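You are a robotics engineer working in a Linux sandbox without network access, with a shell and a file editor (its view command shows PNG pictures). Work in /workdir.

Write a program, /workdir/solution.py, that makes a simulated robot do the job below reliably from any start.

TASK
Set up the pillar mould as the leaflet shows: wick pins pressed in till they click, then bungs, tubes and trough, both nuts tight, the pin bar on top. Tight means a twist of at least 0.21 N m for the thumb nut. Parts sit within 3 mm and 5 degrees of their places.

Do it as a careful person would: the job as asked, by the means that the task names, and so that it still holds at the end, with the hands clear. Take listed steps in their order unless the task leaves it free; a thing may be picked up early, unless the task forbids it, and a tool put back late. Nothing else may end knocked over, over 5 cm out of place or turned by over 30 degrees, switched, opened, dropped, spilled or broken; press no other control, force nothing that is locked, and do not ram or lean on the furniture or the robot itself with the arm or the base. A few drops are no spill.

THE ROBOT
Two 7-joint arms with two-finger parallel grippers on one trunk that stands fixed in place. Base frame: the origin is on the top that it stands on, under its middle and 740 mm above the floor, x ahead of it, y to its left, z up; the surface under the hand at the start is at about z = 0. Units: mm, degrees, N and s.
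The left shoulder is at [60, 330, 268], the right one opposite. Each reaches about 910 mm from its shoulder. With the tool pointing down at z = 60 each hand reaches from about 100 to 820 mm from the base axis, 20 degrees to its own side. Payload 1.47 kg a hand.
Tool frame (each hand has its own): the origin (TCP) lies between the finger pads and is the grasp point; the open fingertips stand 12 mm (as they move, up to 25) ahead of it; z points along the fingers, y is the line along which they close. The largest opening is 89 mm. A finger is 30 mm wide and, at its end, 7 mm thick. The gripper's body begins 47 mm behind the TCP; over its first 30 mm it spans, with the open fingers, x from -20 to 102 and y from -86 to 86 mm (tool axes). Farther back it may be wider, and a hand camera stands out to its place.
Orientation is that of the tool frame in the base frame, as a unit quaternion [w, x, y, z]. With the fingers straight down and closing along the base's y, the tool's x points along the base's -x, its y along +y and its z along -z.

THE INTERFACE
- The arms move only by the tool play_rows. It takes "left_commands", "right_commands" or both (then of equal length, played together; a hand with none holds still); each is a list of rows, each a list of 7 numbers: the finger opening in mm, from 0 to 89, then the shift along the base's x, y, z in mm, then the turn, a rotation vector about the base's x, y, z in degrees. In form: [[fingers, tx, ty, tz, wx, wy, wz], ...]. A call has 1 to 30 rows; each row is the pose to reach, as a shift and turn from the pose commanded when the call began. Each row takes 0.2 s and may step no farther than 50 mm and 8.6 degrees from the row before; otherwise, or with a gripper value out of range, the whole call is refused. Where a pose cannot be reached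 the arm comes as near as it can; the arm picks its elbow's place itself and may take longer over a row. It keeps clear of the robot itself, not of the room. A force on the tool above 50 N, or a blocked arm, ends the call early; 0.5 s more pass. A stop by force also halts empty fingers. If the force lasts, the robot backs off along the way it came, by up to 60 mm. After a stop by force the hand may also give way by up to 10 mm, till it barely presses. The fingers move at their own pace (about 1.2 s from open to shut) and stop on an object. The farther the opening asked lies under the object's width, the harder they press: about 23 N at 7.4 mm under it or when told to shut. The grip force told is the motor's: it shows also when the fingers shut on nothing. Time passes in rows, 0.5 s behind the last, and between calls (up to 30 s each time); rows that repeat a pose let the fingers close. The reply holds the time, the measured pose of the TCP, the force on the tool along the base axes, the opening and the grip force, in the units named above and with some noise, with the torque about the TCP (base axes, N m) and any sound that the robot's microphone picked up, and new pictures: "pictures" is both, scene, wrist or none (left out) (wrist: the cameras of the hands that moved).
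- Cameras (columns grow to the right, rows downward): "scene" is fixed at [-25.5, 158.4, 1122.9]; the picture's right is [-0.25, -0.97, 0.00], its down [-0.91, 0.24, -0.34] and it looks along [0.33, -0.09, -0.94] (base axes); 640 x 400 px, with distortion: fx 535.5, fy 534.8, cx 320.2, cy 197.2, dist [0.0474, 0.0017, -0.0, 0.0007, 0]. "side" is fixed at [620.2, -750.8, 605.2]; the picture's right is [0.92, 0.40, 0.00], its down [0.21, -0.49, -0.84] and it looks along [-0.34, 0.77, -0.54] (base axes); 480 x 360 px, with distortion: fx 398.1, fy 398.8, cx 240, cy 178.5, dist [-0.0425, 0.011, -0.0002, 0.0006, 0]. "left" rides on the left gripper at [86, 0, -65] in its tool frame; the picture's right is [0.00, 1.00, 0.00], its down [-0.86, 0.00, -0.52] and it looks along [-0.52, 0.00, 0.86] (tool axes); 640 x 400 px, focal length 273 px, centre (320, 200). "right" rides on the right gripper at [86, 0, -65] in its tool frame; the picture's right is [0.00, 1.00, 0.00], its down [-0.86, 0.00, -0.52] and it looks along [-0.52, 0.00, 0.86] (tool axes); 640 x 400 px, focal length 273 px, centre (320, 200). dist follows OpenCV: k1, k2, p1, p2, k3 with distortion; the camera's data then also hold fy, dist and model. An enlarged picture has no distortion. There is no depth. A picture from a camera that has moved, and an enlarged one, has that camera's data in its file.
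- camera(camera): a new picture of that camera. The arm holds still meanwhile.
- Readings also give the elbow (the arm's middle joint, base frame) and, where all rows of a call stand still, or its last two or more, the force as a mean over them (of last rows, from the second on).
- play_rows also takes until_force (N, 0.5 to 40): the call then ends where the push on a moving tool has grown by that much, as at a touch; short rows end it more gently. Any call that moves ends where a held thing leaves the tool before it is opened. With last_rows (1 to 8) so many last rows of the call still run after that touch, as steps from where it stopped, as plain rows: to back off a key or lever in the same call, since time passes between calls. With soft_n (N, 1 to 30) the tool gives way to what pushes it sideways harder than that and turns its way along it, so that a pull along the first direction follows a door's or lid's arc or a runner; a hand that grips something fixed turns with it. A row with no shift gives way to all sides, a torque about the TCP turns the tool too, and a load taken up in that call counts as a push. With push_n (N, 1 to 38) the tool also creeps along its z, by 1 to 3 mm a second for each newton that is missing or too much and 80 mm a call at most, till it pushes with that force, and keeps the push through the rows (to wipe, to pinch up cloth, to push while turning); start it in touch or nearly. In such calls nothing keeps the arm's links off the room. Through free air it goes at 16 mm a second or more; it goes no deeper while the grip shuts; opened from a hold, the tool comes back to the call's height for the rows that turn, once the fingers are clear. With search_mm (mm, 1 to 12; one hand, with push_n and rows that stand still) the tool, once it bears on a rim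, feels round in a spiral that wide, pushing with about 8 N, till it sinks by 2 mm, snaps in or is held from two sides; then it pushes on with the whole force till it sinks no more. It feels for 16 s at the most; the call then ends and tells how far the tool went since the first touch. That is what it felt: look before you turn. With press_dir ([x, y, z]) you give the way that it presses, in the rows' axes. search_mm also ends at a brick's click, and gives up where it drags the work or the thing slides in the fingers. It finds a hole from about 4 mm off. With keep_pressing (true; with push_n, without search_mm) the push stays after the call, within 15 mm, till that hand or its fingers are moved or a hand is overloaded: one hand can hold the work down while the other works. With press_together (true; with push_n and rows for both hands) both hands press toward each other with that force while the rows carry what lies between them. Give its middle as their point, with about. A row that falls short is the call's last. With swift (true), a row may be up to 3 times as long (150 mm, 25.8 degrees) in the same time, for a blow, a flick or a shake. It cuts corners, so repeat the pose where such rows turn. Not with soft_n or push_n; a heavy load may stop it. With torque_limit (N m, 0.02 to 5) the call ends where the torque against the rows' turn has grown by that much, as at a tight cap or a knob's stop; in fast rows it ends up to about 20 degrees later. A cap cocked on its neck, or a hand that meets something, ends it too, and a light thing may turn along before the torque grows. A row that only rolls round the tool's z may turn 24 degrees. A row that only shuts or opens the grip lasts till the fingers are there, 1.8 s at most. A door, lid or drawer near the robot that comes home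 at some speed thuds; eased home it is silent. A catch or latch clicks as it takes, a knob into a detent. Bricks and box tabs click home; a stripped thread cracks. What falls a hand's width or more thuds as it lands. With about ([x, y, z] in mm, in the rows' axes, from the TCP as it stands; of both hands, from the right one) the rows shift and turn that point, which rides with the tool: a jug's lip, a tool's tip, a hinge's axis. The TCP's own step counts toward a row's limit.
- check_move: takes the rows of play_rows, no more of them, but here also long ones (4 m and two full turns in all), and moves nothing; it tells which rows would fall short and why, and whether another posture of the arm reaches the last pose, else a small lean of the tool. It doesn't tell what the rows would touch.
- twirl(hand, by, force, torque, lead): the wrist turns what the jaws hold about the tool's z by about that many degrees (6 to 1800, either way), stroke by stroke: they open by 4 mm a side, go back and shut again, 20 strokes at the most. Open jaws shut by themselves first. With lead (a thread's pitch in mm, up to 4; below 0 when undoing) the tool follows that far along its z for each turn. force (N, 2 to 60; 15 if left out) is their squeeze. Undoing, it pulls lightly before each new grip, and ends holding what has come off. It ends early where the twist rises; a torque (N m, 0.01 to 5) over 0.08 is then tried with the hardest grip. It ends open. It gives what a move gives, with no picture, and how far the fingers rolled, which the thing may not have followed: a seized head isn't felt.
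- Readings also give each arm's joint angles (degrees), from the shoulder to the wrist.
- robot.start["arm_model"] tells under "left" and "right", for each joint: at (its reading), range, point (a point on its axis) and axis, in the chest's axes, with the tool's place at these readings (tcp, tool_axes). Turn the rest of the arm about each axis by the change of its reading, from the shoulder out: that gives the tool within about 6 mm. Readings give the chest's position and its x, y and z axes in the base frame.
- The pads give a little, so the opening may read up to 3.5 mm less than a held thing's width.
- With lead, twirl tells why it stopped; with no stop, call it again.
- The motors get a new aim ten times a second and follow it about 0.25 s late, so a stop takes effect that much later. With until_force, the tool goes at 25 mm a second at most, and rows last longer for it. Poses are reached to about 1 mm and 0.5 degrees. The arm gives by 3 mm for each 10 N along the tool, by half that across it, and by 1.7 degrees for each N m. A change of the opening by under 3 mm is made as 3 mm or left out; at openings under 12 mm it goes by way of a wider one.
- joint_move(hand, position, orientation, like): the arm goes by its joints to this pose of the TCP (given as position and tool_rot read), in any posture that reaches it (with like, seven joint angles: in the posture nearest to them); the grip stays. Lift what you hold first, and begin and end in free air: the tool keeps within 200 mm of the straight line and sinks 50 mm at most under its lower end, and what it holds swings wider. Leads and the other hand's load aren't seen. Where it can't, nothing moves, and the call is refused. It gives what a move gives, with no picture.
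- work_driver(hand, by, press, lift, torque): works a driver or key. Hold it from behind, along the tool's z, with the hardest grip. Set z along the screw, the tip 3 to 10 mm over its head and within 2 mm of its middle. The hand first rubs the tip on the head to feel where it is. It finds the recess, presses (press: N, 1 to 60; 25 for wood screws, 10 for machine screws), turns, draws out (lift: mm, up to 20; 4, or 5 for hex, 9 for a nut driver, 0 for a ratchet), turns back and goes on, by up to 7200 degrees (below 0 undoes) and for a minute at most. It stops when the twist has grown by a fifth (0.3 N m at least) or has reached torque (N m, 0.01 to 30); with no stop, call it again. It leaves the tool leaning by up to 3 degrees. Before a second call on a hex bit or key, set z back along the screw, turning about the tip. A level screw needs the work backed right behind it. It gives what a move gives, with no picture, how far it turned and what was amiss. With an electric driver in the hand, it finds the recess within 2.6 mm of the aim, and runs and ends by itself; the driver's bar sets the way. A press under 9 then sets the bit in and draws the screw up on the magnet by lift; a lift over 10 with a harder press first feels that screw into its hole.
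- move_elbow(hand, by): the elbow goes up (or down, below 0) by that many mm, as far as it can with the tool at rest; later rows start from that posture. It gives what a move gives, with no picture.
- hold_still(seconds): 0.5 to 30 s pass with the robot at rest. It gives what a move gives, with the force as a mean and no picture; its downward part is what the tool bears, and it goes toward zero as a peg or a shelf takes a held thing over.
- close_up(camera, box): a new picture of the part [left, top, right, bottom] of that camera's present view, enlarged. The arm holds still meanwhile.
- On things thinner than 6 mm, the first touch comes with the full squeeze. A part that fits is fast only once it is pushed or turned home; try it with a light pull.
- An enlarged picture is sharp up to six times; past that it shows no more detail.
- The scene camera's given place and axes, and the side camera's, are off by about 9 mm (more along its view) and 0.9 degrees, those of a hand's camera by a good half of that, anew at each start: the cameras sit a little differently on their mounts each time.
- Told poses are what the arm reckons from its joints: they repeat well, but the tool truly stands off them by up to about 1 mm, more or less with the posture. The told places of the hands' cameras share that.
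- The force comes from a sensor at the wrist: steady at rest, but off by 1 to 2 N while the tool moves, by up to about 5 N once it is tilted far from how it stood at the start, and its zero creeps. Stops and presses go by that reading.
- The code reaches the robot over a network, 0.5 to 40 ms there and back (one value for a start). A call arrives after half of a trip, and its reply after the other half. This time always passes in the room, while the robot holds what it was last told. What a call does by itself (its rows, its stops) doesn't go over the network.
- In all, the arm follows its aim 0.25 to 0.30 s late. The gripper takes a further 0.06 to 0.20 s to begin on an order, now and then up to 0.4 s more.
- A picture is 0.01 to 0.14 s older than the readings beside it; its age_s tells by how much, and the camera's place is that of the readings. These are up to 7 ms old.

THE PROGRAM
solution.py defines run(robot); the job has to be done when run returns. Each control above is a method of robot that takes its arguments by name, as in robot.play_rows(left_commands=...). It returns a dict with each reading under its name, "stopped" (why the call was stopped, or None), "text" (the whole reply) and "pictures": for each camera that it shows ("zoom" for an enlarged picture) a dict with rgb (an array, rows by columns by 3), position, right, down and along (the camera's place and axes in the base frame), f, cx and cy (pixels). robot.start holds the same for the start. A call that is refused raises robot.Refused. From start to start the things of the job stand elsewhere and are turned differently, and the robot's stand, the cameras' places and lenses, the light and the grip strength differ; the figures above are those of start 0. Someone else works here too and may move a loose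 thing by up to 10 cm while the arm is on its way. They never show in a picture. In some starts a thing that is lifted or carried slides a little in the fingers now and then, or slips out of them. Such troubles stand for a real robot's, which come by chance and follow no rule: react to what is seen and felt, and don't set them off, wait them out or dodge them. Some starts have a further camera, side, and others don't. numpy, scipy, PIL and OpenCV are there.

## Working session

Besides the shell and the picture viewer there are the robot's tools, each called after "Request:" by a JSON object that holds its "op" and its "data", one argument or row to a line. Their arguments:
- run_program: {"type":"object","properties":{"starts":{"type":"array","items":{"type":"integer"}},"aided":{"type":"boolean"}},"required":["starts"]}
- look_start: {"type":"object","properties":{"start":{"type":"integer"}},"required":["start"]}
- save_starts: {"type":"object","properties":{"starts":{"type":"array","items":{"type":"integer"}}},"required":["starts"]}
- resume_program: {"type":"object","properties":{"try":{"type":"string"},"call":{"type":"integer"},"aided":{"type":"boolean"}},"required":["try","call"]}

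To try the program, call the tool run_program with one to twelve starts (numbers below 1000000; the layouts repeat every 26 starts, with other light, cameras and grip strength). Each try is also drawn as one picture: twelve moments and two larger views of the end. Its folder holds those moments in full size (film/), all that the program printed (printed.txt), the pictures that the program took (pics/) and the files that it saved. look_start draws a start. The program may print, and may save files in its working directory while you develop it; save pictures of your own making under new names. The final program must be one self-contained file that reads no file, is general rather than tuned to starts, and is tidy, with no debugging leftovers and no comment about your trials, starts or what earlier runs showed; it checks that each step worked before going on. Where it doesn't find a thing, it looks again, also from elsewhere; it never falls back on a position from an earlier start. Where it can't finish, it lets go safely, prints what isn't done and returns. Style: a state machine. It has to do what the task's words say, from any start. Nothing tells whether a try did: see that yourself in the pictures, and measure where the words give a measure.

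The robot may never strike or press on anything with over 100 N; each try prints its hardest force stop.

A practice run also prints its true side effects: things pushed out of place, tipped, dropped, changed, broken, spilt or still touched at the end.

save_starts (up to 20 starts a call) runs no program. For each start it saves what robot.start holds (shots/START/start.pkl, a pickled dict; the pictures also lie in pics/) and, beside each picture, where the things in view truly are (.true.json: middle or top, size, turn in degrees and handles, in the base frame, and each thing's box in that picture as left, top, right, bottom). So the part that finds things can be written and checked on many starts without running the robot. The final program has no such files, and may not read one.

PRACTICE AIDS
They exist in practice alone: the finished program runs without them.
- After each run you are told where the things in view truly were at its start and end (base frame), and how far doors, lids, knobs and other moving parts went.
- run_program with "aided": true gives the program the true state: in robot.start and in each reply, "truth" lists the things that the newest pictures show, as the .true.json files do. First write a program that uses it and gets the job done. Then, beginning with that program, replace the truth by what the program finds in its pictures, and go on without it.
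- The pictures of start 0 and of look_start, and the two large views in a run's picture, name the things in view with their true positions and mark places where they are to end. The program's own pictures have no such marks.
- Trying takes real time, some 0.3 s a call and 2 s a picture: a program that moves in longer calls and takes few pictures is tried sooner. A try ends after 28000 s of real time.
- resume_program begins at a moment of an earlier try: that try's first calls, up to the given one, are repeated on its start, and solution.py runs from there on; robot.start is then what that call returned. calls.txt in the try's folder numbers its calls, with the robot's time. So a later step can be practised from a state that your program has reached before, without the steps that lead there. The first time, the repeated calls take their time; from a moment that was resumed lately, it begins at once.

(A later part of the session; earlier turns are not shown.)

```bash
cd /workdir && wc -l src/*.py && cat src/f_job.py
```

```text
   212 src/a_geometry.py
   152 src/b_view.py
   111 src/c_find.py
   180 src/c_pose.py
   194 src/d_arm.py
   360 src/e_room.py
   191 src/e_upright.py
   630 src/f_job.py
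  2030 total
# ---------------------------------------------------------------- the job

NUDGES = sorted(((x, y, 0.0) for x in np.arange(-4.5, 4.6, 1.5) for y in (-1.5, 0.0, 1.5)), key=lambda one: np.hypot(one[0], 1.4 * one[1]))
LONG_NUDGES = sorted(((x, y, yaw) for x in (0.0, -1.5, 1.5) for y in (0.0, -1.5, 1.5) for yaw in (0.0, -0.6, 0.6)),
                     key=lambda one: np.linalg.norm(np.multiply(one, [1, 1, 2.4])))
PRESSES = ((7, 0, 0), (12, 0, 0), (15, 0, 0), (16, 0, -2), (16, 0, 2), (18, 0, 4), (18, 0, -4), (20, 0, -6), (20, 0, 0), (20, 0, 6),
           (22, 2, 0), (22, -2, 0))
TURNS = {PIN: lambda slot: -abs(slot), TUBE: lambda slot: -slot}    # the order in which the places are filled
FEEDS = {PIN: (19.5, 10, 3), BUNG: (135.5, 132, 2), TUBE: (19, 12, 6), TROUGH: (109, 101, 4), NUT: (122, 112, 3), BAR: (125, 118, 2.5)}


class Job:
    """The state machine: each state is a method that returns the next one."""

    def __init__(self, robot):
        self.robot, self.ear = robot, Ear()
        self.left, self.right = self.hands = Hand(robot, "left", self.ear), Hand(robot, "right", self.ear)
        self.room = Room(self.hands)
        self.planner = Rescuer(self.room, [])
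        self.hand = self.kind = self.slot = self.plan = self.hold = self.target = self.lost = self.found = None
        self.parked, self.tries, self.pressed = set(), Counter(), Counter()
        self.nudges = {kind: cycle(LONG_NUDGES) for kind in (TROUGH, BAR)}

    def run(self):
        state = self.survey
        while state:
            try:
                state = state()
            except Slipped:
                state = self.recover
            except (Stuck, self.robot.Refused) as reason:
                print("Stopped:", reason)
                state = None
        self.withdraw()

    def count(self, step, most):
        """Counts the tries at a step, and gives up after too many."""
        self.tries[step] += 1
        if self.tries[step] > most:
            raise Stuck(f"{step} did not work")

    def doubtful_pins(self):
        """The places of the pins on the mould, as long as not all of them have been heard to be home."""
        slots = [slot for kind, slot in self.room.fitted if kind is PIN]
        if self.ear.home >= len(slots):
            self.pressed.clear()
            return []
        return sorted(slots, key=lambda slot: (self.pressed[slot], abs(slot - self.slot)))

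    # ------------------------------------------------------------ getting about

    def travel(self, hand, place, tool):
        """Takes the hand to a pose at carrying height or over it, with the other arm out of the way."""
        other = self.right if hand is self.left else self.left
        if other not in self.parked:
            self.park(other)
        self.parked.discard(hand)
        return self.go(hand, place, tool)

    def go(self, hand, place, tool):
        """Rises, draws out to where the arm can swing, swings, and goes in to the pose; False where it falls short."""
        self.leg(hand, hand.move, at(hand.aim, max(hand.aim[2], CARRY_HEIGHT)), hand.aim_tool)
        if apart(hand.aim, place) > 60 or np.linalg.norm(turn_of(tool @ hand.aim_tool.T)) > 20:
            here, there = self.room.staging(hand, hand.aim, hand.aim_tool), self.room.staging(hand, place, tool)
            if there is None:
                return False
            if here is not None:
                self.leg(hand, hand.move, here, hand.aim_tool)
            ways = np.linspace(hand.joints, hand.posture(there, tool), 10)[1:-1]
            if not (all(self.room.arm_is_clear(hand, way) for way in ways) and self.leg(hand, hand.swing, there, tool)):
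                angle = -20 * hand.side
                self.leg(hand, hand.swing, at(hand.shoulder + 330 * heading(angle), CARRY_HEIGHT + 20), attitude(angle + 180))
                if not self.leg(hand, hand.swing, there, tool):
                    return False
        return self.leg(hand, hand.move, place, tool)

    def leg(self, hand, move, place, tool):
        arrived = hand.is_at(place, tool) or move(place, tool)
        if not arrived and hand.stopped:
            self.count("keeping the arms clear", 2)
        return arrived

    def park(self, hand):
        self.go(hand, *self.room.outlook(hand, 70, lean=0))
        self.parked.add(hand)

    def withdraw(self):
        for hand in self.hands:
            try:
                if hand.loaded:
                    hand.loaded = False
                    hand.feel(at(hand.aim, 25), force=3)
                    hand.grip(self.kind.opening)
                if hand not in self.parked:
                    self.park(hand)
            except (Stuck, self.robot.Refused) as reason:
                print("Stopped:", reason)
        missing = [f"{kind.name} at {slot:+.0f}" for kind in ORDER for slot in kind.slots if (kind, slot) not in self.room.fitted]
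        missing += ["a pin is not clicked in"] * bool(self.doubtful_pins())
        print("Not done: " + ", ".join(missing) if missing else "The mould is set up.")

    # ------------------------------------------------------------ looking

    def look_round(self, hand, angles):
        views = []
        for outward in angles:
            self.go(hand, *self.room.outlook(hand, outward, 330 if outward < -60 else 380))
            views.append(hand.look())
            if hand is self.left and not self.room.base:
                self.room.edge = max(self.room.edge, table_edge(views) - 12)
        hand.wood = np.median([view.wood[:2] for view in views], axis=0)
        for view in views:
            view.wood[:2] = hand.wood
        return views

    def overview(self):
        """Pictures of the whole table."""
        views = []
        for hand in self.hands:
            self.travel(hand, *self.room.outlook(hand, 70))
            views += self.look_round(hand, (70, 28, -15, -42, -75))
        return views

    def go_round(self, place):
        """Takes an open hand to three poses that look at this place, and yields it at each."""
        hand, poses = self.planner.vantages(place)
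        for pose in poses:
            if self.travel(hand, *pose):
                if hand.opening < 70:
                    hand.grip(70)
                yield hand

    def view_round(self, place, span):
        """Enlarged pictures of a place from three sides."""
        return [hand.look(place, span) for hand in self.go_round(place)]

    def calibrate(self, hand, earlier):
        """Fits the camera's mount and the base's pose to the sockets, seen from five sides."""
        base, views = self.room.base, []
        middle = base.point(min(SOCKETS[1:-1], key=lambda along: apart(base.point(along), hand.shoulder)))
        for way, z, lean in ((180, 280, 0), (80, 175, 0), (180, 175, -25), (280, 175, 0), (240, 132, 0)):
            tool = attitude(hand.azimuth(middle) + way, lean)
            if not views:
                self.travel(hand, at(middle, z), tool)
            hand.move(at(middle, max(z, 175)), tool)
            if z >= 175 or hand.feel(at(middle, z)):
                views.append(hand.look(at(middle, BASE.marks.z), 0.46 * (z + 70)))
        hand.move(at(middle, CARRY_HEIGHT))
        for slack in (22, 3):
            sightings = [(view, [(along, view.project(centre)) for along, centre in find_marks(view, base, BASE.marks, slack)])
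                         for view in views]
            if sum(bool(pixels) for _, pixels in sightings) < 3:
                raise Stuck("the base's sockets cannot be made out")
            hand.mount, base, misfit = adjust(sightings, base, hand.mount)
        if misfit > 1.0:
            raise Stuck("the views of the base's sockets disagree")
        self.room.base = Thing(base.centre, base.yaw, BASE)
        for view in earlier:
            view.set_mount(hand.mount)

    def take_stock(self, views):
        """Notes where the loose things are that these views show."""
        room = self.room
        centre, half = np.array([300.0, room.edge - 625, 0.0]), (380, 640)
        if not room.leaflet:
            behind = Pose(room.base.centre + [170, 0, 0], 90.0)
            room.leaflet = next((pose for pose in search(LEAFLET, views, behind.centre, (65, 110)) if abs(pose.yaw - 90) < 15), behind)
        room.loose = [thing for thing in room.loose if thing.kind is PIN or isinstance(thing, Fallen) or thing.centre[2]]
        for kind in (TROUGH, BAR, BLOCK, TUBE, BUNG, NUT):
            wanted = 1 if kind is BLOCK else room.missing(kind)
            for pose in self.unclaimed(search(kind, views, centre, half), kind)[:wanted]:
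                if kind is BLOCK and room.block:
                    self.shift(room.block, pose)
                elif kind is BLOCK:
                    room.block = Thing(pose.centre, pose.yaw, BLOCK)
                    room.loose += [Thing(pose.point(along, PIN_FOOT), pose.yaw, PIN) for along in BLOCK.marks.places]
                else:
                    room.loose.append(Thing(pose.centre, pose.yaw, kind))

    def unclaimed(self, poses, kind, known_as=None):
        """Those of the poses that no other known thing accounts for."""
        others = [other for other in self.room.standing() if other is not known_as and (kind is not BLOCK or other.kind not in (PIN, BLOCK))]
        return [pose for pose in poses
                if all(other.outline_distance(pose.centre) > 6 or other.point(z=other.kind.height)[2] < pose.centre[2] + 6 for other in others)]

    def shift(self, thing, pose):
        """Takes a new pose for a thing; the block's pins go with it."""
        yaw = thing.yaw + wrap(pose.yaw - thing.yaw, 180)
        if thing is self.room.block:
            for pin in (other for other in self.room.loose if other.kind is PIN and not isinstance(other, Fallen)):
                along = (pin.centre - thing.centre) @ heading(thing.yaw)
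                pin.centre, pin.yaw = Pose(pose.centre, yaw).point(along, PIN_FOOT), yaw
        thing.centre, thing.yaw = pose.centre, yaw

    def sight(self, thing):
        """Looks for the thing round its known place, and notes where it is; False where it doesn't show."""
        view = self.hand.look(thing.point(z=thing.kind.height), 125 + thing.kind.length / 3)
        poses = self.unclaimed(search(thing.kind, [view], thing.centre, 115, 0.4), thing.kind, thing)
        for pose in poses:
            if apart(pose.centre, thing.centre) < 9 and abs(wrap(pose.yaw - thing.yaw, 180)) < 6:
                return True
        if poses:
            self.shift(thing, poses[0])
        return bool(poses)

    def gauge(self, pose, marks, near, slack):
        """The pose as its marks round the place near give it, or None."""
        span = 1.6 * marks.radius + slack + (8 if len(marks.places) == 1 else 50)
        return measure(self.hand.look(at(near, pose.centre[2] + marks.z), span), pose, marks, slack)

    def mould_marks(self):
        """The marks that show on the mould before the present part is on."""
        free = tuple(slot for slot in SOCKETS if (self.kind, slot) not in self.room.fitted or self.kind is PIN)
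        if self.kind in (PIN, BUNG, TUBE):
            return replace(FLANGES if self.kind is TUBE else BASE.marks, places=free)
        if self.kind is TROUGH:
            return Marks(SOCKETS, TUBE.seat + TUBE.height, TUBE.marks.radius, dark)
        return replace(TROUGH.marks, z=TROUGH.seat + TROUGH.marks.z, shade=dark)

    def check_base(self):
        """Measures where the base stands now; where its marks don't show, it is taken to be where it was."""
        hand, base, marks = self.hand, self.room.base, self.mould_marks()
        pose = self.gauge(base, marks, base.point(np.clip(self.slot, -100, 100)), 6)
        if not pose:
            if self.kind is NUT:    # from over a stud the fingers may hide the trough
                hand.move(at(hand.aim, 240))
                hand.move(at(base.point(self.slot / 5), 240))
            view = hand.look()
            moved = [Pose(pose.centre, base.yaw + wrap(pose.yaw - base.yaw, 180)) for pose in search(BASE, [view], base.centre, 115, 0.3)[:1]]
            pose = next(filter(None, (measure(view, guess, marks, slack) for guess, slack in zip([base] + moved, (6, 16)))), base)
        base.centre, base.yaw = pose.centre, pose.yaw

    def leads(self, kind, place):
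        """Places to look for a lost thing: where it was, where the whole table shows its like, and ever farther round."""
        yield place
        centre, half = np.array([300.0, self.room.edge - 615, 0.0]), (380, 640)
        poses = []
        if kind is not PIN:
            views = self.overview()
            for like in (kind, LYING_TUBE) if kind is TUBE else (kind,):
                poses += search(like, views, centre, half, 0.25)[:len(kind.slots) + 3]
        yield from sorted((pose.centre for pose in poses if not self.room.accounts_for(Thing(pose.centre, pose.yaw, kind))), key=lambda lead: apart(lead, place))
        for radius, count in ((190, 6), (380, 10)):
            for lead in place + radius * heading(np.arange(count) * 360 / count):
                if (np.abs(lead - centre)[:2] < half).all():
                    yield lead

    def examine(self, kind, place):
        """The thing of this kind round the place that is not yet accounted for, as two rounds of pictures show it, or None."""
        def found(centre, half, strictness):
            views = self.view_round(centre, 0.6 * half + 0.4 * max(kind.length, kind.height) + 20)
            return [thing for thing in locate(kind, views, centre, half, strictness) if not self.room.accounts_for(thing)]

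        likely = found(at(place, 12), 130, 0.85 if kind in FLANKS else 0.55)
        return next((thing for lead in likely[:2] for thing in found(lead.middle(), 45, 1.0)), None)

    def pointing(self, pin):
        """The way that a lying pin points, from close pictures of both its ends: the longer, the surer."""
        ends = [(pin.middle() + way * PIN.height / 2 * pin.axis, way * pin.axis) for way in (1, -1)]
        return sum((outward * pointedness(hand.look(end, 20), end, outward) / 2
                    for hand in self.go_round(pin.middle()) for end, outward in ends), np.zeros(3))

    def lose(self, kind, place, pointing=np.zeros(3)):
        self.lost = kind, at(place, 0), pointing
        return self.hunt

    def doubt(self, thing):
        """Forgets a thing that is not as it was taken to be, and sets out to find it again."""
        self.room.loose.remove(thing)
        return self.lose(thing.kind, thing.middle(), thing.axis * thing.sure if isinstance(thing, Fallen) else np.zeros(3))

    # ------------------------------------------------------------ states

    def survey(self):
        seen = {self.right: self.look_round(self.right, (-15, 28, 70))}
< truncated lines 286-350 >
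...ning)
        shown = self.room.block if self.kind is PIN else plan.thing
        before = shown.centre
        if not self.sight(shown) and shown is not self.found:
            return self.look_again if self.kind is PIN else self.doubt(shown)
        if shown.centre is not before:
            return self.choose
        return self.grasp

    def refuse(self):
        """Rules out the present plan for the future: the arm cannot follow it, or it is to be tried only once."""
        self.planner.refused.append((self.hand, self.plan.lean, self.plan.thing.middle(), self.plan.yaw))
        return self.choose

    def grasp(self):
        plan, hand, kind, thing = self.plan, self.hand, self.kind, self.plan.thing
        tool = attitude(plan.yaw, plan.lean)
        backs = -np.sign(plan.lean) * np.outer((0, 5, 10), heading(plan.yaw))    # the arm keeps its distance from its own column
        back = next((back for back in backs if hand.reaches(grasp_path(thing, tool) + back, tool)), None)
        if back is None:
            return self.refuse()
        high, over, grip = grasp_path(thing, tool) + back
        shown, empty = self.room.block if kind is PIN else thing, False
        if hand.feel(over, tool):
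            pose = self.gauge(shown, shown.kind.marks, thing.centre, 11 if shown.kind.long else 8)
            if pose:
                self.shift(shown, pose)
                if kind.long:
                    tool = attitude(plan.yaw + wrap(thing.yaw - plan.yaw, 180), plan.lean)
                high, over, grip = grasp_path(thing, tool) + back
                if hand.feel(over, tool) and hand.feel(grip, tool, 3, 3):
                    hand.grip(max(kind.gap - 14, 0))
                    if abs(hand.gap - kind.gap) < 2.8:
                        return self.lift
                    empty = True
                    hand.grip(kind.opening)
        hindered = "out of reach" in hand.text or "was blocked" in hand.text
        hand.move(at(hand.aim, max(hand.aim[2], over[2])))
        hand.move(high)
        self.refuse()
        return self.doubt(thing) if empty or kind is not PIN and not hindered else self.choose

    def lift(self):
        hand, thing = self.hand, self.plan.thing
        pose = Pose(thing.centre - hand.tool[:, 1] * ((thing.centre - hand.place) @ hand.tool[:, 1]), thing.yaw)
        pose = self.kind.marks and self.gauge(pose, self.kind.marks, pose.centre, 3) or pose
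        self.hold = Pose(hand.tool.T @ (pose.centre - hand.place), pose.yaw - yaw_of(hand.tool))
        self.room.loose.remove(thing)
        hand.loaded = True
        high, over, grip = grasp_path(thing, hand.aim_tool)
        hand.move(hand.aim + over - grip, step=10)
        hand.move(high)
        return self.set_down if self.plan.spot else self.carry

    def take_up(self):
        """Grips a fallen thing where it lies, and lifts it."""
        plan, hand, thing = self.plan, self.hand, self.plan.thing
        tool, high = attitude(plan.yaw, plan.lean), at(plan.grip, CARRY_HEIGHT)
        self.refuse()
        hand.grip(plan.opening)
        if not (self.travel(hand, high, tool) and hand.reaches([plan.grip], tool)):
            return self.choose
        known = min((other for other in self.room.loose if other.kind is thing.kind), key=lambda other: apart(other.middle(), thing.middle()))
        if hand.feel(plan.grip + 25 * UP, tool):
            hand.feel(plan.grip - 1.5 * UP, tool, 3, 2)
        if hand.place[2] < plan.grip[2] + 4:
            if hand.touched and thing.kind is PIN:
                hand.move(hand.aim - 2 * UP)    # else the fingertips ride up over the pin
            hand.grip(max(thing.kind.gap - 14, 0))
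            if hand.opening + 2.5 < hand.gap < thing.kind.width + 3:
                self.hold = Pose(hand.tool.T @ (thing.centre - hand.place) * [1, 0, 1])
                self.room.loose.remove(known)
                hand.loaded = True
                hand.move(hand.aim + 30 * UP, step=10)
                hand.move(high)
                self.slot = self.slot if plan.spot else plan.slot
                return self.stand if plan.spot else self.carry
            hand.grip(plan.opening)
        hand.move(at(hand.aim, CARRY_HEIGHT))
        return self.doubt(known)

    def stand(self):
        """Lowers the thing that was taken up till it meets its rest, lets it settle, and goes to see how it stands."""
        plan, hand = self.plan, self.hand
        tool = attitude(plan.end_yaw, plan.end_lean)
        self.travel(hand, at(plan.drop, CARRY_HEIGHT), tool)
        if hand.feel(at(hand.aim, plan.drop[2] + 25)):
            hand.feel(at(hand.aim, plan.drop[2] + (0.5 if self.kind is PIN else -8)), force=2.5, step=2)
        place = hand.place + plan.spot.middle() - plan.drop
        hand.grip(plan.opening + 6)
        hand.move(hand.aim + 40 * UP, step=10)
        hand.move(at(hand.aim, CARRY_HEIGHT))
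        return self.lose(self.kind, place, plan.thing.sure * plan.spot.axis if self.kind is PIN else np.zeros(3))

    def shove(self):
        """Moves a thing toward the open with the shut fingers, and goes to see where it is then."""
        plan, hand = self.plan, self.hand
        tool = attitude(plan.yaw, plan.lean)
        self.refuse()
        hand.grip(0)
        if not (self.travel(hand, at(plan.start, CARRY_HEIGHT), tool) and hand.reaches([plan.start, plan.start + plan.stroke], tool)):
            return self.choose
        if hand.feel(plan.start + 25 * UP, tool):
            hand.feel(plan.start - (8 if plan.on_top else 1) * UP, tool, 3, 2)
        if hand.place[2] < plan.start[2] + 12:
            if hand.touched and plan.on_top:
                hand.wipe(plan.stroke, 5)
            else:
                hand.feel(hand.aim + plan.stroke, force=6, step=4)
        hand.move(at(hand.aim, CARRY_HEIGHT))
        return self.doubt(plan.thing)

    def held(self):
        """Where the thing in the hand is."""
        return Pose(self.hand.place + self.hand.tool @ self.hold.centre, yaw_of(self.hand.tool) + self.hold.yaw)

    def has_slid(self):
        """Whether the held thing's marks show that it has moved in the fingers."""
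        pose = self.held()
        if self.kind is PIN:
            return False
        seen = self.gauge(pose, self.kind.marks, pose.centre, 6)
        return not seen or apart(seen.centre, pose.centre) > 1.3 or abs(wrap(seen.yaw - pose.yaw)) > 0.6

    def set_down(self):
        """Stands the held thing on the table: on the spot that was planned, where it came from, or on another free one."""
        plan, hand = self.plan, self.hand
        known = [(spot, yaw) for spot, yaw in ((plan.spot, plan.end_yaw), (plan.thing, plan.yaw)) if spot and not spot.centre[2]]
        for spot, yaw in chain(known, islice(self.planner.landings(hand, plan.thing, plan.end_lean), 0, 40, 8)):
            tool = attitude(yaw, plan.end_lean)
            high, over, grip = grasp_path(spot, tool)
            if self.travel(hand, high, tool) and hand.reaches([over, grip], tool):
                if hand.feel(over + 20 * UP):
                    hand.feel(at(over, (spot.centre - tool @ self.hold.centre)[2] - 4), force=3, step=2)
                if hand.touched and self.held().centre[2] < 26:
                    thing = Thing(at(self.held().centre, 0), self.held().yaw, self.kind)
                    self.room.loose.append(thing)
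                    hand.grip(self.kind.opening)
                    hand.move(at(hand.aim, hand.aim[2] + over[2] - grip[2]))
                    hand.move(high)
                    return self.doubt(thing) if self.kind is PIN else self.choose
                hand.move(high)
            self.planner.refused.append((hand, plan.lean, spot.centre, yaw))
        raise Stuck(f"the {self.kind.name} cannot be set down")

    def over_slot(self, foot):
        """The pose of the tool that holds the part over its place with its foot at this height."""
        yaw = self.plan.end_yaw
        if self.kind.long:
            yaw += wrap(self.target.yaw - self.hold.yaw - yaw, 180)
        tool = attitude(yaw, self.plan.end_lean)
        return at(self.target.centre, foot) - tool @ self.hold.centre, tool

    def carry(self):
        """Takes the part over its place, and measures that place afresh."""
        hand, kind, base = self.hand, self.kind, self.room.base
        self.target = self.room.seated(kind, self.slot, 0.0)
        place, tool = self.over_slot(kind.above)
        asides = [way * (100 + kind.width / 2) * heading(base.yaw + 90) * kind.long for way in (1, -1)]
        asides.sort(key=lambda aside: apart(base.centre + aside, self.plan.thing.centre))
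        if not any(self.travel(hand, at(place + aside, CARRY_HEIGHT), tool) for aside in asides):
            raise Stuck("the mould is out of reach")
        if not kind.long:
            hand.feel(at(place, max(place[2], 190)), tool)
        if self.has_slid():
            return self.set_down
        self.check_base()
        self.target = self.room.seated(kind, self.slot, 0.0)
        return self.feed

    def feed(self):
        """Lowers the part into its place, feeling round for it where it meets an edge."""
        hand, kind = self.hand, self.kind
        through, bottom, force = FEEDS[kind]
        self.ear.last = None
        if kind.long:
            place, level = self.over_slot(kind.above)
            hand.move(at(place, hand.aim[2]), level)
        for number, (along, across, yaw) in enumerate(islice(self.nudges.get(kind, NUDGES), len(LONG_NUDGES))):
            place, level = self.over_slot(kind.above)
            top, tool = Pose(place, yaw_of(level)).point(along, 0, across), turn([0, 0, yaw]) @ level
            hand.move(at(top, hand.aim[2]), tool)
            if hand.feel(top, tool):
                hand.move(top, tool)
                if kind is not TUBE or hand.feel(top - (kind.above - bottom - 26) * UP, tool, force):
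                    hand.feel(top - (kind.above - bottom) * UP, tool, force, 2)
                if kind is NUT and self.held().centre[2] > through:
                    hand.wipe(np.zeros(3), 9, search_mm=4)
                if self.held().centre[2] < through:
                    return {PIN: self.press, NUT: self.tighten}.get(kind, self.let_go)
            early = hand.aim[2] > top[2] - 2
            hand.move(at(hand.aim, max(top[2], hand.aim[2] + 14 * early)), step=15)
            if kind is PIN and (early or number % 6 == 1):
                self.sound_out_pin()
            elif kind is not PIN and self.has_slid():
                break
        hand.move(at(hand.aim, CARRY_HEIGHT))
        return self.set_down

    def sound_out_pin(self):
        """Finds how far the held pin stands out of the fingers by touching the base with it."""
        hand = self.hand
        start = hand.aim
        beside = start + 20 * heading(self.room.base.yaw + 90)
        hand.feel(beside + 8 * UP)
        if not hand.feel(beside - (self.held().centre[2] + 4) * UP, force=3, step=2.5):
            self.hold.centre = self.hold.centre + hand.tool.T @ UP * (BASE.height - self.held().centre[2])
        hand.move(at(beside, self.over_slot(PIN.above)[0][2]))

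    def press(self):
        """Presses the pin home till it clicks, rocking it about its foot where it stands askew."""
        hand, foot = self.hand, at(self.target.centre, PIN.seat)
        tool = self.over_slot(PIN.seat)[1]
        hand.loaded = False
        for force, *angles in PRESSES:
            if not (any(angles) and (BAR, 0.0) in self.room.fitted):
                rock = turn(np.array(angles) @ heading(yaw_of(tool) + np.array([0, 90])))
                hand.push(foot - rock @ tool @ self.hold.centre, rock @ tool, force)
            if self.ear.last == "snap":
                break
        return self.let_go

    def tighten(self):
        hand = self.hand
        hand.grip(NUT.opening - 4)
        hand.move(at(hand.aim, 159))
        for _ in range(12):
            hand.twirl(by=720, force=15, torque=0.3, lead=1.5)
            if "rose to the torque" in hand.text:
                return self.let_go
            if hand.gap < NUT.gap / 2:
                return self.lose(NUT, hand.place)
            hand.move(at(hand.aim, max(hand.aim[2], 153.5)))
        raise Stuck("the nut does not tighten")

    def let_go(self):
        hand, kind = self.hand, self.kind
        if hand.opening < kind.gap + 8:
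            hand.grip(kind.opening)
        self.room.fitted.add((kind, self.slot))
        hand.move(at(hand.aim, max(hand.aim[2] + 20, 190)), step=20)
        seat = self.room.seated(kind, self.slot)
        marks = replace(FLANGES, places=MIDDLE, z=FLANGES.z - BUNG.seat) if kind is BUNG else kind.marks
        marks = replace(marks, shade=dark) if kind is TROUGH else marks
        seen = seat if kind is PIN else self.gauge(seat, marks, seat.centre, 8)
        hand.move(at(hand.aim, CARRY_HEIGHT))
        if seen and apart(seen.centre, seat.centre) < 4 or kind is NUT:
            return self.choose
        self.room.fitted.remove((kind, self.slot))
        return self.lose(kind, seat.centre)

    def reseat(self):
        """Takes hold of the pin that is likeliest to have sprung out, to press it home again."""
        self.kind, self.slot = PIN, self.doubtful_pins()[0]
        self.pressed[self.slot] += 1
        self.count(f"pressing the pin at {self.slot:+.0f} home", 12)
        pin = self.target = self.room.seated(PIN, self.slot)
        plan = self.plan = self.planner.on_mould(pin)
        hand, tool = plan.hand, attitude(plan.yaw)
        self.hand = hand
        tops = [kind.seat + kind.height + 4 for kind, slot in self.room.fitted if kind.long or kind is TUBE]
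        grip = at(pin.centre, max(PIN.seat + PIN.tip, *tops, 0) + finger_reach(PIN.gap))
        self.travel(hand, at(grip, CARRY_HEIGHT), tool)
        hand.grip(PIN.opening + 10)
        hand.feel(at(grip, 185))
        hand.feel(grip, force=3, step=3)
        self.ear.last = None
        hand.grip(0)
        self.hold = Pose(hand.tool.T @ (pin.centre - hand.place))
        if hand.gap < PIN.gap / 2:
            self.room.fitted.remove((PIN, self.slot))
            hand.grip(PIN.opening)
            return self.lose(PIN, pin.centre)
        return self.press

    def recover(self):
        """After a slip: checks whether the thing has dropped into its place or back into its hole, or else looks for it."""
        hand, kind, origin, place = self.hand, self.kind, self.plan.thing, self.held().centre
        print(f"The {kind.name} slipped out of the fingers.")
        hand.grip(kind.opening)
        if kind is not NUT and not self.plan.spot and apart(place, self.room.base.point(self.slot)) < 10:
            return self.let_go
        hand.move(at(hand.aim, CARRY_HEIGHT))
        if kind is PIN and not isinstance(origin, Fallen) and apart(place, origin.centre) < 10:
            self.room.loose.append(origin)
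            return self.choose
        return self.lose(kind, place)


def run(robot):
    Job(robot).run()
```

```bash
cd /workdir && sed -n 283,352p src/f_job.py; cat src/d_arm.py
```

```text
        self.room.edge = table_edge(seen[self.left])
        self.park(self.left)
        self.parked.discard(self.right)
        seen[self.right] += self.look_round(self.right, (-42, -75))
        self.calibrate(self.right, seen[self.right])
        self.take_stock(sum(seen.values(), []))
        return self.choose

    def look_again(self):
        self.take_stock(self.overview())
        return self.lose(self.kind, self.room.base.centre) if self.room.missing(self.kind) else self.choose

    def hunt(self):
        """Finds a lost thing, and notes how it lies or that it has dropped into its place."""
        room, (kind, place, pointing) = self.room, self.lost
        thing = self.found = next(filter(None, (self.examine(kind, lead) for lead in self.leads(kind, place))), None)
        if thing:
            slot = min(kind.slots, key=lambda slot: apart(thing.middle(), room.base.point(slot)))
            miss = thing.middle() - room.seated(kind, slot).middle()
            if kind not in (PIN, NUT) and not isinstance(thing, Fallen) and np.hypot(*miss[:2]) < 5 and (abs(miss[2]) < 3 or kind is BUNG):
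                room.fitted.add((kind, slot))
            elif kind is PIN and isinstance(thing, Fallen):
                room.loose.append(room.settled(thing, pointing + self.pointing(thing)))
            else:
                room.loose.append(thing)
        return self.choose

    def choose(self):
        room, planner = self.room, self.planner
        if any(self.pressed[slot] < 3 for slot in self.doubtful_pins()):
            return self.reseat
        todo = [(kind, slot) for kind in ORDER for slot in sorted(kind.slots, key=TURNS.get(kind)) if (kind, slot) not in room.fitted]
        if not todo:
            return None
        self.kind, self.slot = todo[0]
        self.count(f"fitting the {self.kind.name} at {self.slot:+.0f}", 24)
        self.plan = next(filter(None, self.plans()), None)
        if not self.plan:
            self.count(f"finding a {self.kind.name} within reach for {self.slot:+.0f}", 2)
            return self.look_again
        self.hand, self.kind = self.plan.hand, self.plan.thing.kind
        return {Rescue: self.take_up, Shove: self.shove}.get(type(self.plan), self.approach)

    def plans(self):
        """What may be done next, the most pressing first."""
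        planner = self.planner
        for thing in self.room.loose:
            if isinstance(thing, Fallen):
                yield planner.rescue(thing) or planner.clear_round(thing) or planner.shove(thing)
        yield planner.make_room(self.kind) or planner.plan(self.kind, self.slot)
        yield from (planner.shove(thing) for thing in self.room.loose if thing.kind is self.kind is not PIN and not isinstance(thing, Fallen))

    def approach(self):
        plan, hand = self.plan, self.hand
        tool = attitude(plan.yaw, plan.lean)
        if not self.travel(hand, grasp_path(plan.thing, tool)[0], tool):
            return self.refuse()
        hand.grip(plan.thing.kind.opening)
        shown = self.room.block if self.kind is PIN else plan.thing
        before = shown.centre
        if not self.sight(shown) and shown is not self.found:
            return self.look_again if self.kind is PIN else self.doubt(shown)
        if shown.centre is not before:
            return self.choose
        return self.grasp

    def refuse(self):
        """Rules out the present plan for the future: the arm cannot follow it, or it is to be tried only once."""
        self.planner.refused.append((self.hand, self.plan.lean, self.plan.thing.middle(), self.plan.yaw))
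        return self.choose
# ---------------------------------------------------------------- the arms

class Chain:
    """One arm's kinematics, from the model that the robot gives at the start."""

    def __init__(self, start, name):
        model, chest = start["arm_model"][name], np.array(start["chest position"], float)
        to_base = np.array(start["chest axes"], float).T
        self.zero, self.limits = np.array(model["at"], float), np.array(model["range"], float)
        self.points = np.array(model["point"], float) @ to_base.T + chest
        self.axes = np.array(model["axis"], float) @ to_base.T
        self.axes /= np.linalg.norm(self.axes, axis=1, keepdims=True)
        self.tcp = to_base @ model["tcp"] + chest
        self.tool = Rotation.from_matrix(to_base @ np.array(model["tool_axes"], float).T).as_matrix()

    def forward(self, joints):
        """The joints' points and axes, the TCP and the tool's axes at these angles."""
        turns = turn(self.axes * (joints - self.zero)[:, None])
        spin, shift, points, axes = np.eye(3), np.zeros(3), [], []
        for point, axis, own in zip(self.points, self.axes, turns):
            points.append(spin @ point + shift)
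            axes.append(spin @ axis)
            spin = spin @ own
            shift = points[-1] - spin @ point
        return np.array(points), np.array(axes), spin @ self.tcp + shift, spin @ self.tool

    def inverse(self, place, tool, seed, locked=2):
        """Angles near the seed that reach the pose without rolling the upper arm, or None."""
        joints = np.array(seed, float)
        freedom = np.where(np.arange(7) == locked, 0.02, 1.0)
        for _ in range(40):
            points, axes, tcp, now = self.forward(joints)
            miss = np.r_[(place - tcp) / 300, np.radians(turn_of(tool @ now.T))]
            if np.linalg.norm(miss) < 1e-3:
                joints[6] = wrap(joints[6])
                inside = (joints > self.limits[:, 0] + 2) & (joints < self.limits[:, 1] - 2)
                return joints if inside.all() else None
            slope = np.vstack([np.cross(axes, tcp - points).T / 300, axes.T]) * freedom
            step = np.degrees(freedom * (slope.T @ np.linalg.solve(slope @ slope.T + 1e-3 * np.eye(6), miss)))
            joints += step * min(1.0, 25 / np.abs(step).max())
        return None


class Stuck(Exception):
    """The job cannot go on."""


class Slipped(Exception):
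    """The held thing has left the fingers."""


class Ear:
    """Keeps count of the pins that are home by their sounds: a snap as one goes in, a pop as one springs out."""

    def __init__(self):
        self.home, self.last = 0, None

    def hear(self, text):
        for self.last in re.findall(r"snap|pop", " ".join(re.findall(r"heard: (.*)", text))):
            self.home += 1 if self.last == "snap" else -1


class Hand:
    """One arm with its gripper and camera. It keeps the pose last commanded as its aim."""

    def __init__(self, robot, name, ear):
        self.robot, self.name, self.side = robot, name, 1 if name == "left" else -1
        self.chain = Chain(robot.start, name)
        self.shoulder = at(self.chain.points[0], 0)
        self.mount, self.wood, self.opening, self.loaded, self.ear = np.zeros(6), None, 89.0, False, ear
        self.read(robot.start)
        self.aim, self.aim_tool = self.place, self.tool

    def read(self, reply):
        w, x, y, z = reply[self.name + "_tool_rot"]
        self.place, self.tool = np.array(reply[self.name + "_position"], float), Rotation.from_quat([x, y, z, w]).as_matrix()
        self.joints, self.gap = np.array(reply[self.name + "_joint angles"], float), reply[self.name + "_finger_gap"]
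        self.stopped, self.text = reply["stopped"], reply["text"]
        self.touched = "as much as was asked" in self.text
        self.ear.hear(self.text)
        if self.loaded and ("left the tool" in self.text or self.gap < self.opening + 1.5):
            self.aim, self.aim_tool, self.loaded = self.place, self.tool, False
            raise Slipped

    def follow(self, reply, place, tool, straight=True):
        """Takes in the reply to a move toward this pose, and tells whether the hand got there.

        The motors ignore the last millimetre of a move, so only a miss across its way corrects the aim.
        """
        way = place - self.aim
        self.read(reply)
        miss, twist = self.place - place, turn_of(self.tool @ tool.T)
        short = way * (miss @ way) / max(way @ way, 1.0)
        arrived = not self.stopped and np.linalg.norm(miss) < 4 and np.linalg.norm(twist) < 2
        if arrived:
            trust = (0.3 if np.linalg.norm(miss - short) < 1 else 0.7) * (straight and np.linalg.norm(way) > 5)
            self.aim, self.aim_tool = place + trust * (miss - short), turn(trust * twist) @ tool
        elif self.touched and np.linalg.norm(twist) < 2:
            self.aim, self.aim_tool = place + short, tool
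        else:
            self.aim, self.aim_tool = self.place, self.tool
        return arrived

    def is_at(self, place, tool):
        return np.linalg.norm(place - self.aim) < 1.5 and np.linalg.norm(turn_of(tool @ self.aim_tool.T)) < 0.7

    def eye(self):
        return self.place + self.tool @ (CAMERA_AT + self.mount[:3])

    def azimuth(self, place):
        return bearing(place - self.shoulder)

    def posture(self, place, tool):
        """The joint angles for this pose with the arm in an upright plane, or None."""
        return self.chain.inverse(place, tool, [-self.side * self.azimuth(place), -10, 0, 140, 0, 50, 0])

    def row(self, place, tool):
        return [float(value) for value in (self.opening, *(place - self.aim), *turn_of(tool @ self.aim_tool.T))]

    def reaches(self, places, tool):
        reply = self.robot.check_move(**{self.name + "_commands": [self.row(place, tool) for place in places]})
        return "fall short" not in reply["text"]

    def move(self, place, tool=None, step=40.0, **options):
        """Goes straight to the pose, step mm a row; False where it was stopped or fell short."""
        tool = self.aim_tool if tool is None else tool
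        while True:
            whole = np.array(self.row(place, tool))
            if np.abs(whole[1:]).max() < 0.12:
                return True
            count = int(max(1, np.ceil(np.linalg.norm(whole[1:4]) / step), np.ceil(np.linalg.norm(whole[4:]) / 7.5)))
            rows = [np.r_[whole[0], whole[1:] * k / count] for k in range(1, min(count, 30) + 1)]
            reply = self.robot.play_rows(**{self.name + "_commands": [row.tolist() for row in rows]}, **options)
            arrived = self.follow(reply, self.aim + rows[-1][1:4], turn(rows[-1][4:]) @ self.aim_tool)
            if not arrived or count <= 30:
                return arrived

    def feel(self, place, tool=None, force=4.0, step=5.0):
        """Goes slowly to the pose; False where it touched something on the way."""
        return self.move(place, tool, step, until_force=force)

    def push(self, place, tool, force):
        """Presses down for a moment, steering back to this pose, off which the load bends the arm."""
        shift, twist = at(place - self.place, 0), turn_of(tool @ self.tool.T)
        rows = [[self.opening, *map(float, share * np.r_[shift, twist])] for share in (0.4, 0.8, 1, 1)]
        self.read(self.robot.play_rows(**{self.name + "_commands": rows}, push_n=force, press_dir=[0, 0, -1]))
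        self.aim, self.aim_tool = at(self.aim + shift, self.place[2]), turn(twist) @ self.aim_tool

    def wipe(self, stroke, force, **options):
        """Moves level by this stroke while it presses down."""
        shares = np.r_[0, 0, np.linspace(0, 1, int(np.clip(np.linalg.norm(stroke) / 2.5, 2, 28)))]
        rows = [[self.opening, *map(float, share * stroke), 0.0, 0.0, 0.0] for share in shares]
        self.read(self.robot.play_rows(**{self.name + "_commands": rows}, push_n=force, press_dir=[0, 0, -1], **options))
        self.aim, self.aim_tool = self.place, self.tool

    def swing(self, place, tool):
        """Goes by the joints to the pose; False where the arm finds no way."""
        x, y, z, w = Rotation.from_matrix(tool).as_quat().tolist()
        try:
            reply = self.robot.joint_move(hand=self.name, position=place.tolist(), orientation=[w, x, y, z],
                                          like=self.posture(place, tool).tolist())
        except self.robot.Refused:
            self.stopped = None
            return False
        if not reply["stopped"]:
            self.read(reply)
            reply = self.robot.hold_still(seconds=0.5)
        return self.follow(reply, place, tool, straight=False)

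    def grip(self, opening):
        self.opening, self.loaded = float(opening), False
        self.read(self.robot.play_rows(**{self.name + "_commands": [self.row(self.aim, self.aim_tool)] * 2}))

    def twirl(self, **options):
        self.read(self.robot.twirl(hand=self.name, **options))
        self.aim, self.aim_tool, self.opening = self.place, self.tool, float(self.gap)

    def look(self, target=None, span=None):
        """A picture: the whole view, or enlarged so that it shows span mm round the target."""
        seen = None if target is None else (turn(self.mount[3:]) @ CAMERA_AXES
                                            @ (self.tool.T @ (target - self.place) - CAMERA_AT - self.mount[:3]))
        size = 40 if seen is None else int(np.clip(np.ceil(FOCAL * span / max(seen[2], 1) / 5), 7, 40))
        if size == 40:
            reply = self.robot.camera(camera=self.name)
        else:
            half = size * np.array([8, 5])
            middle = np.clip(PICTURE / 2 + FOCAL * seen[:2] / seen[2], half, PICTURE - half).astype(int)
            reply = self.robot.close_up(camera=self.name, box=[*map(int, middle - half), *map(int, middle + half)])
        view = View(reply["pictures"][self.name if size == 40 else "zoom"], self.place, self.gap, self.mount)
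        if self.wood is not None:
            view.wood[:2] = self.wood
        return view
```

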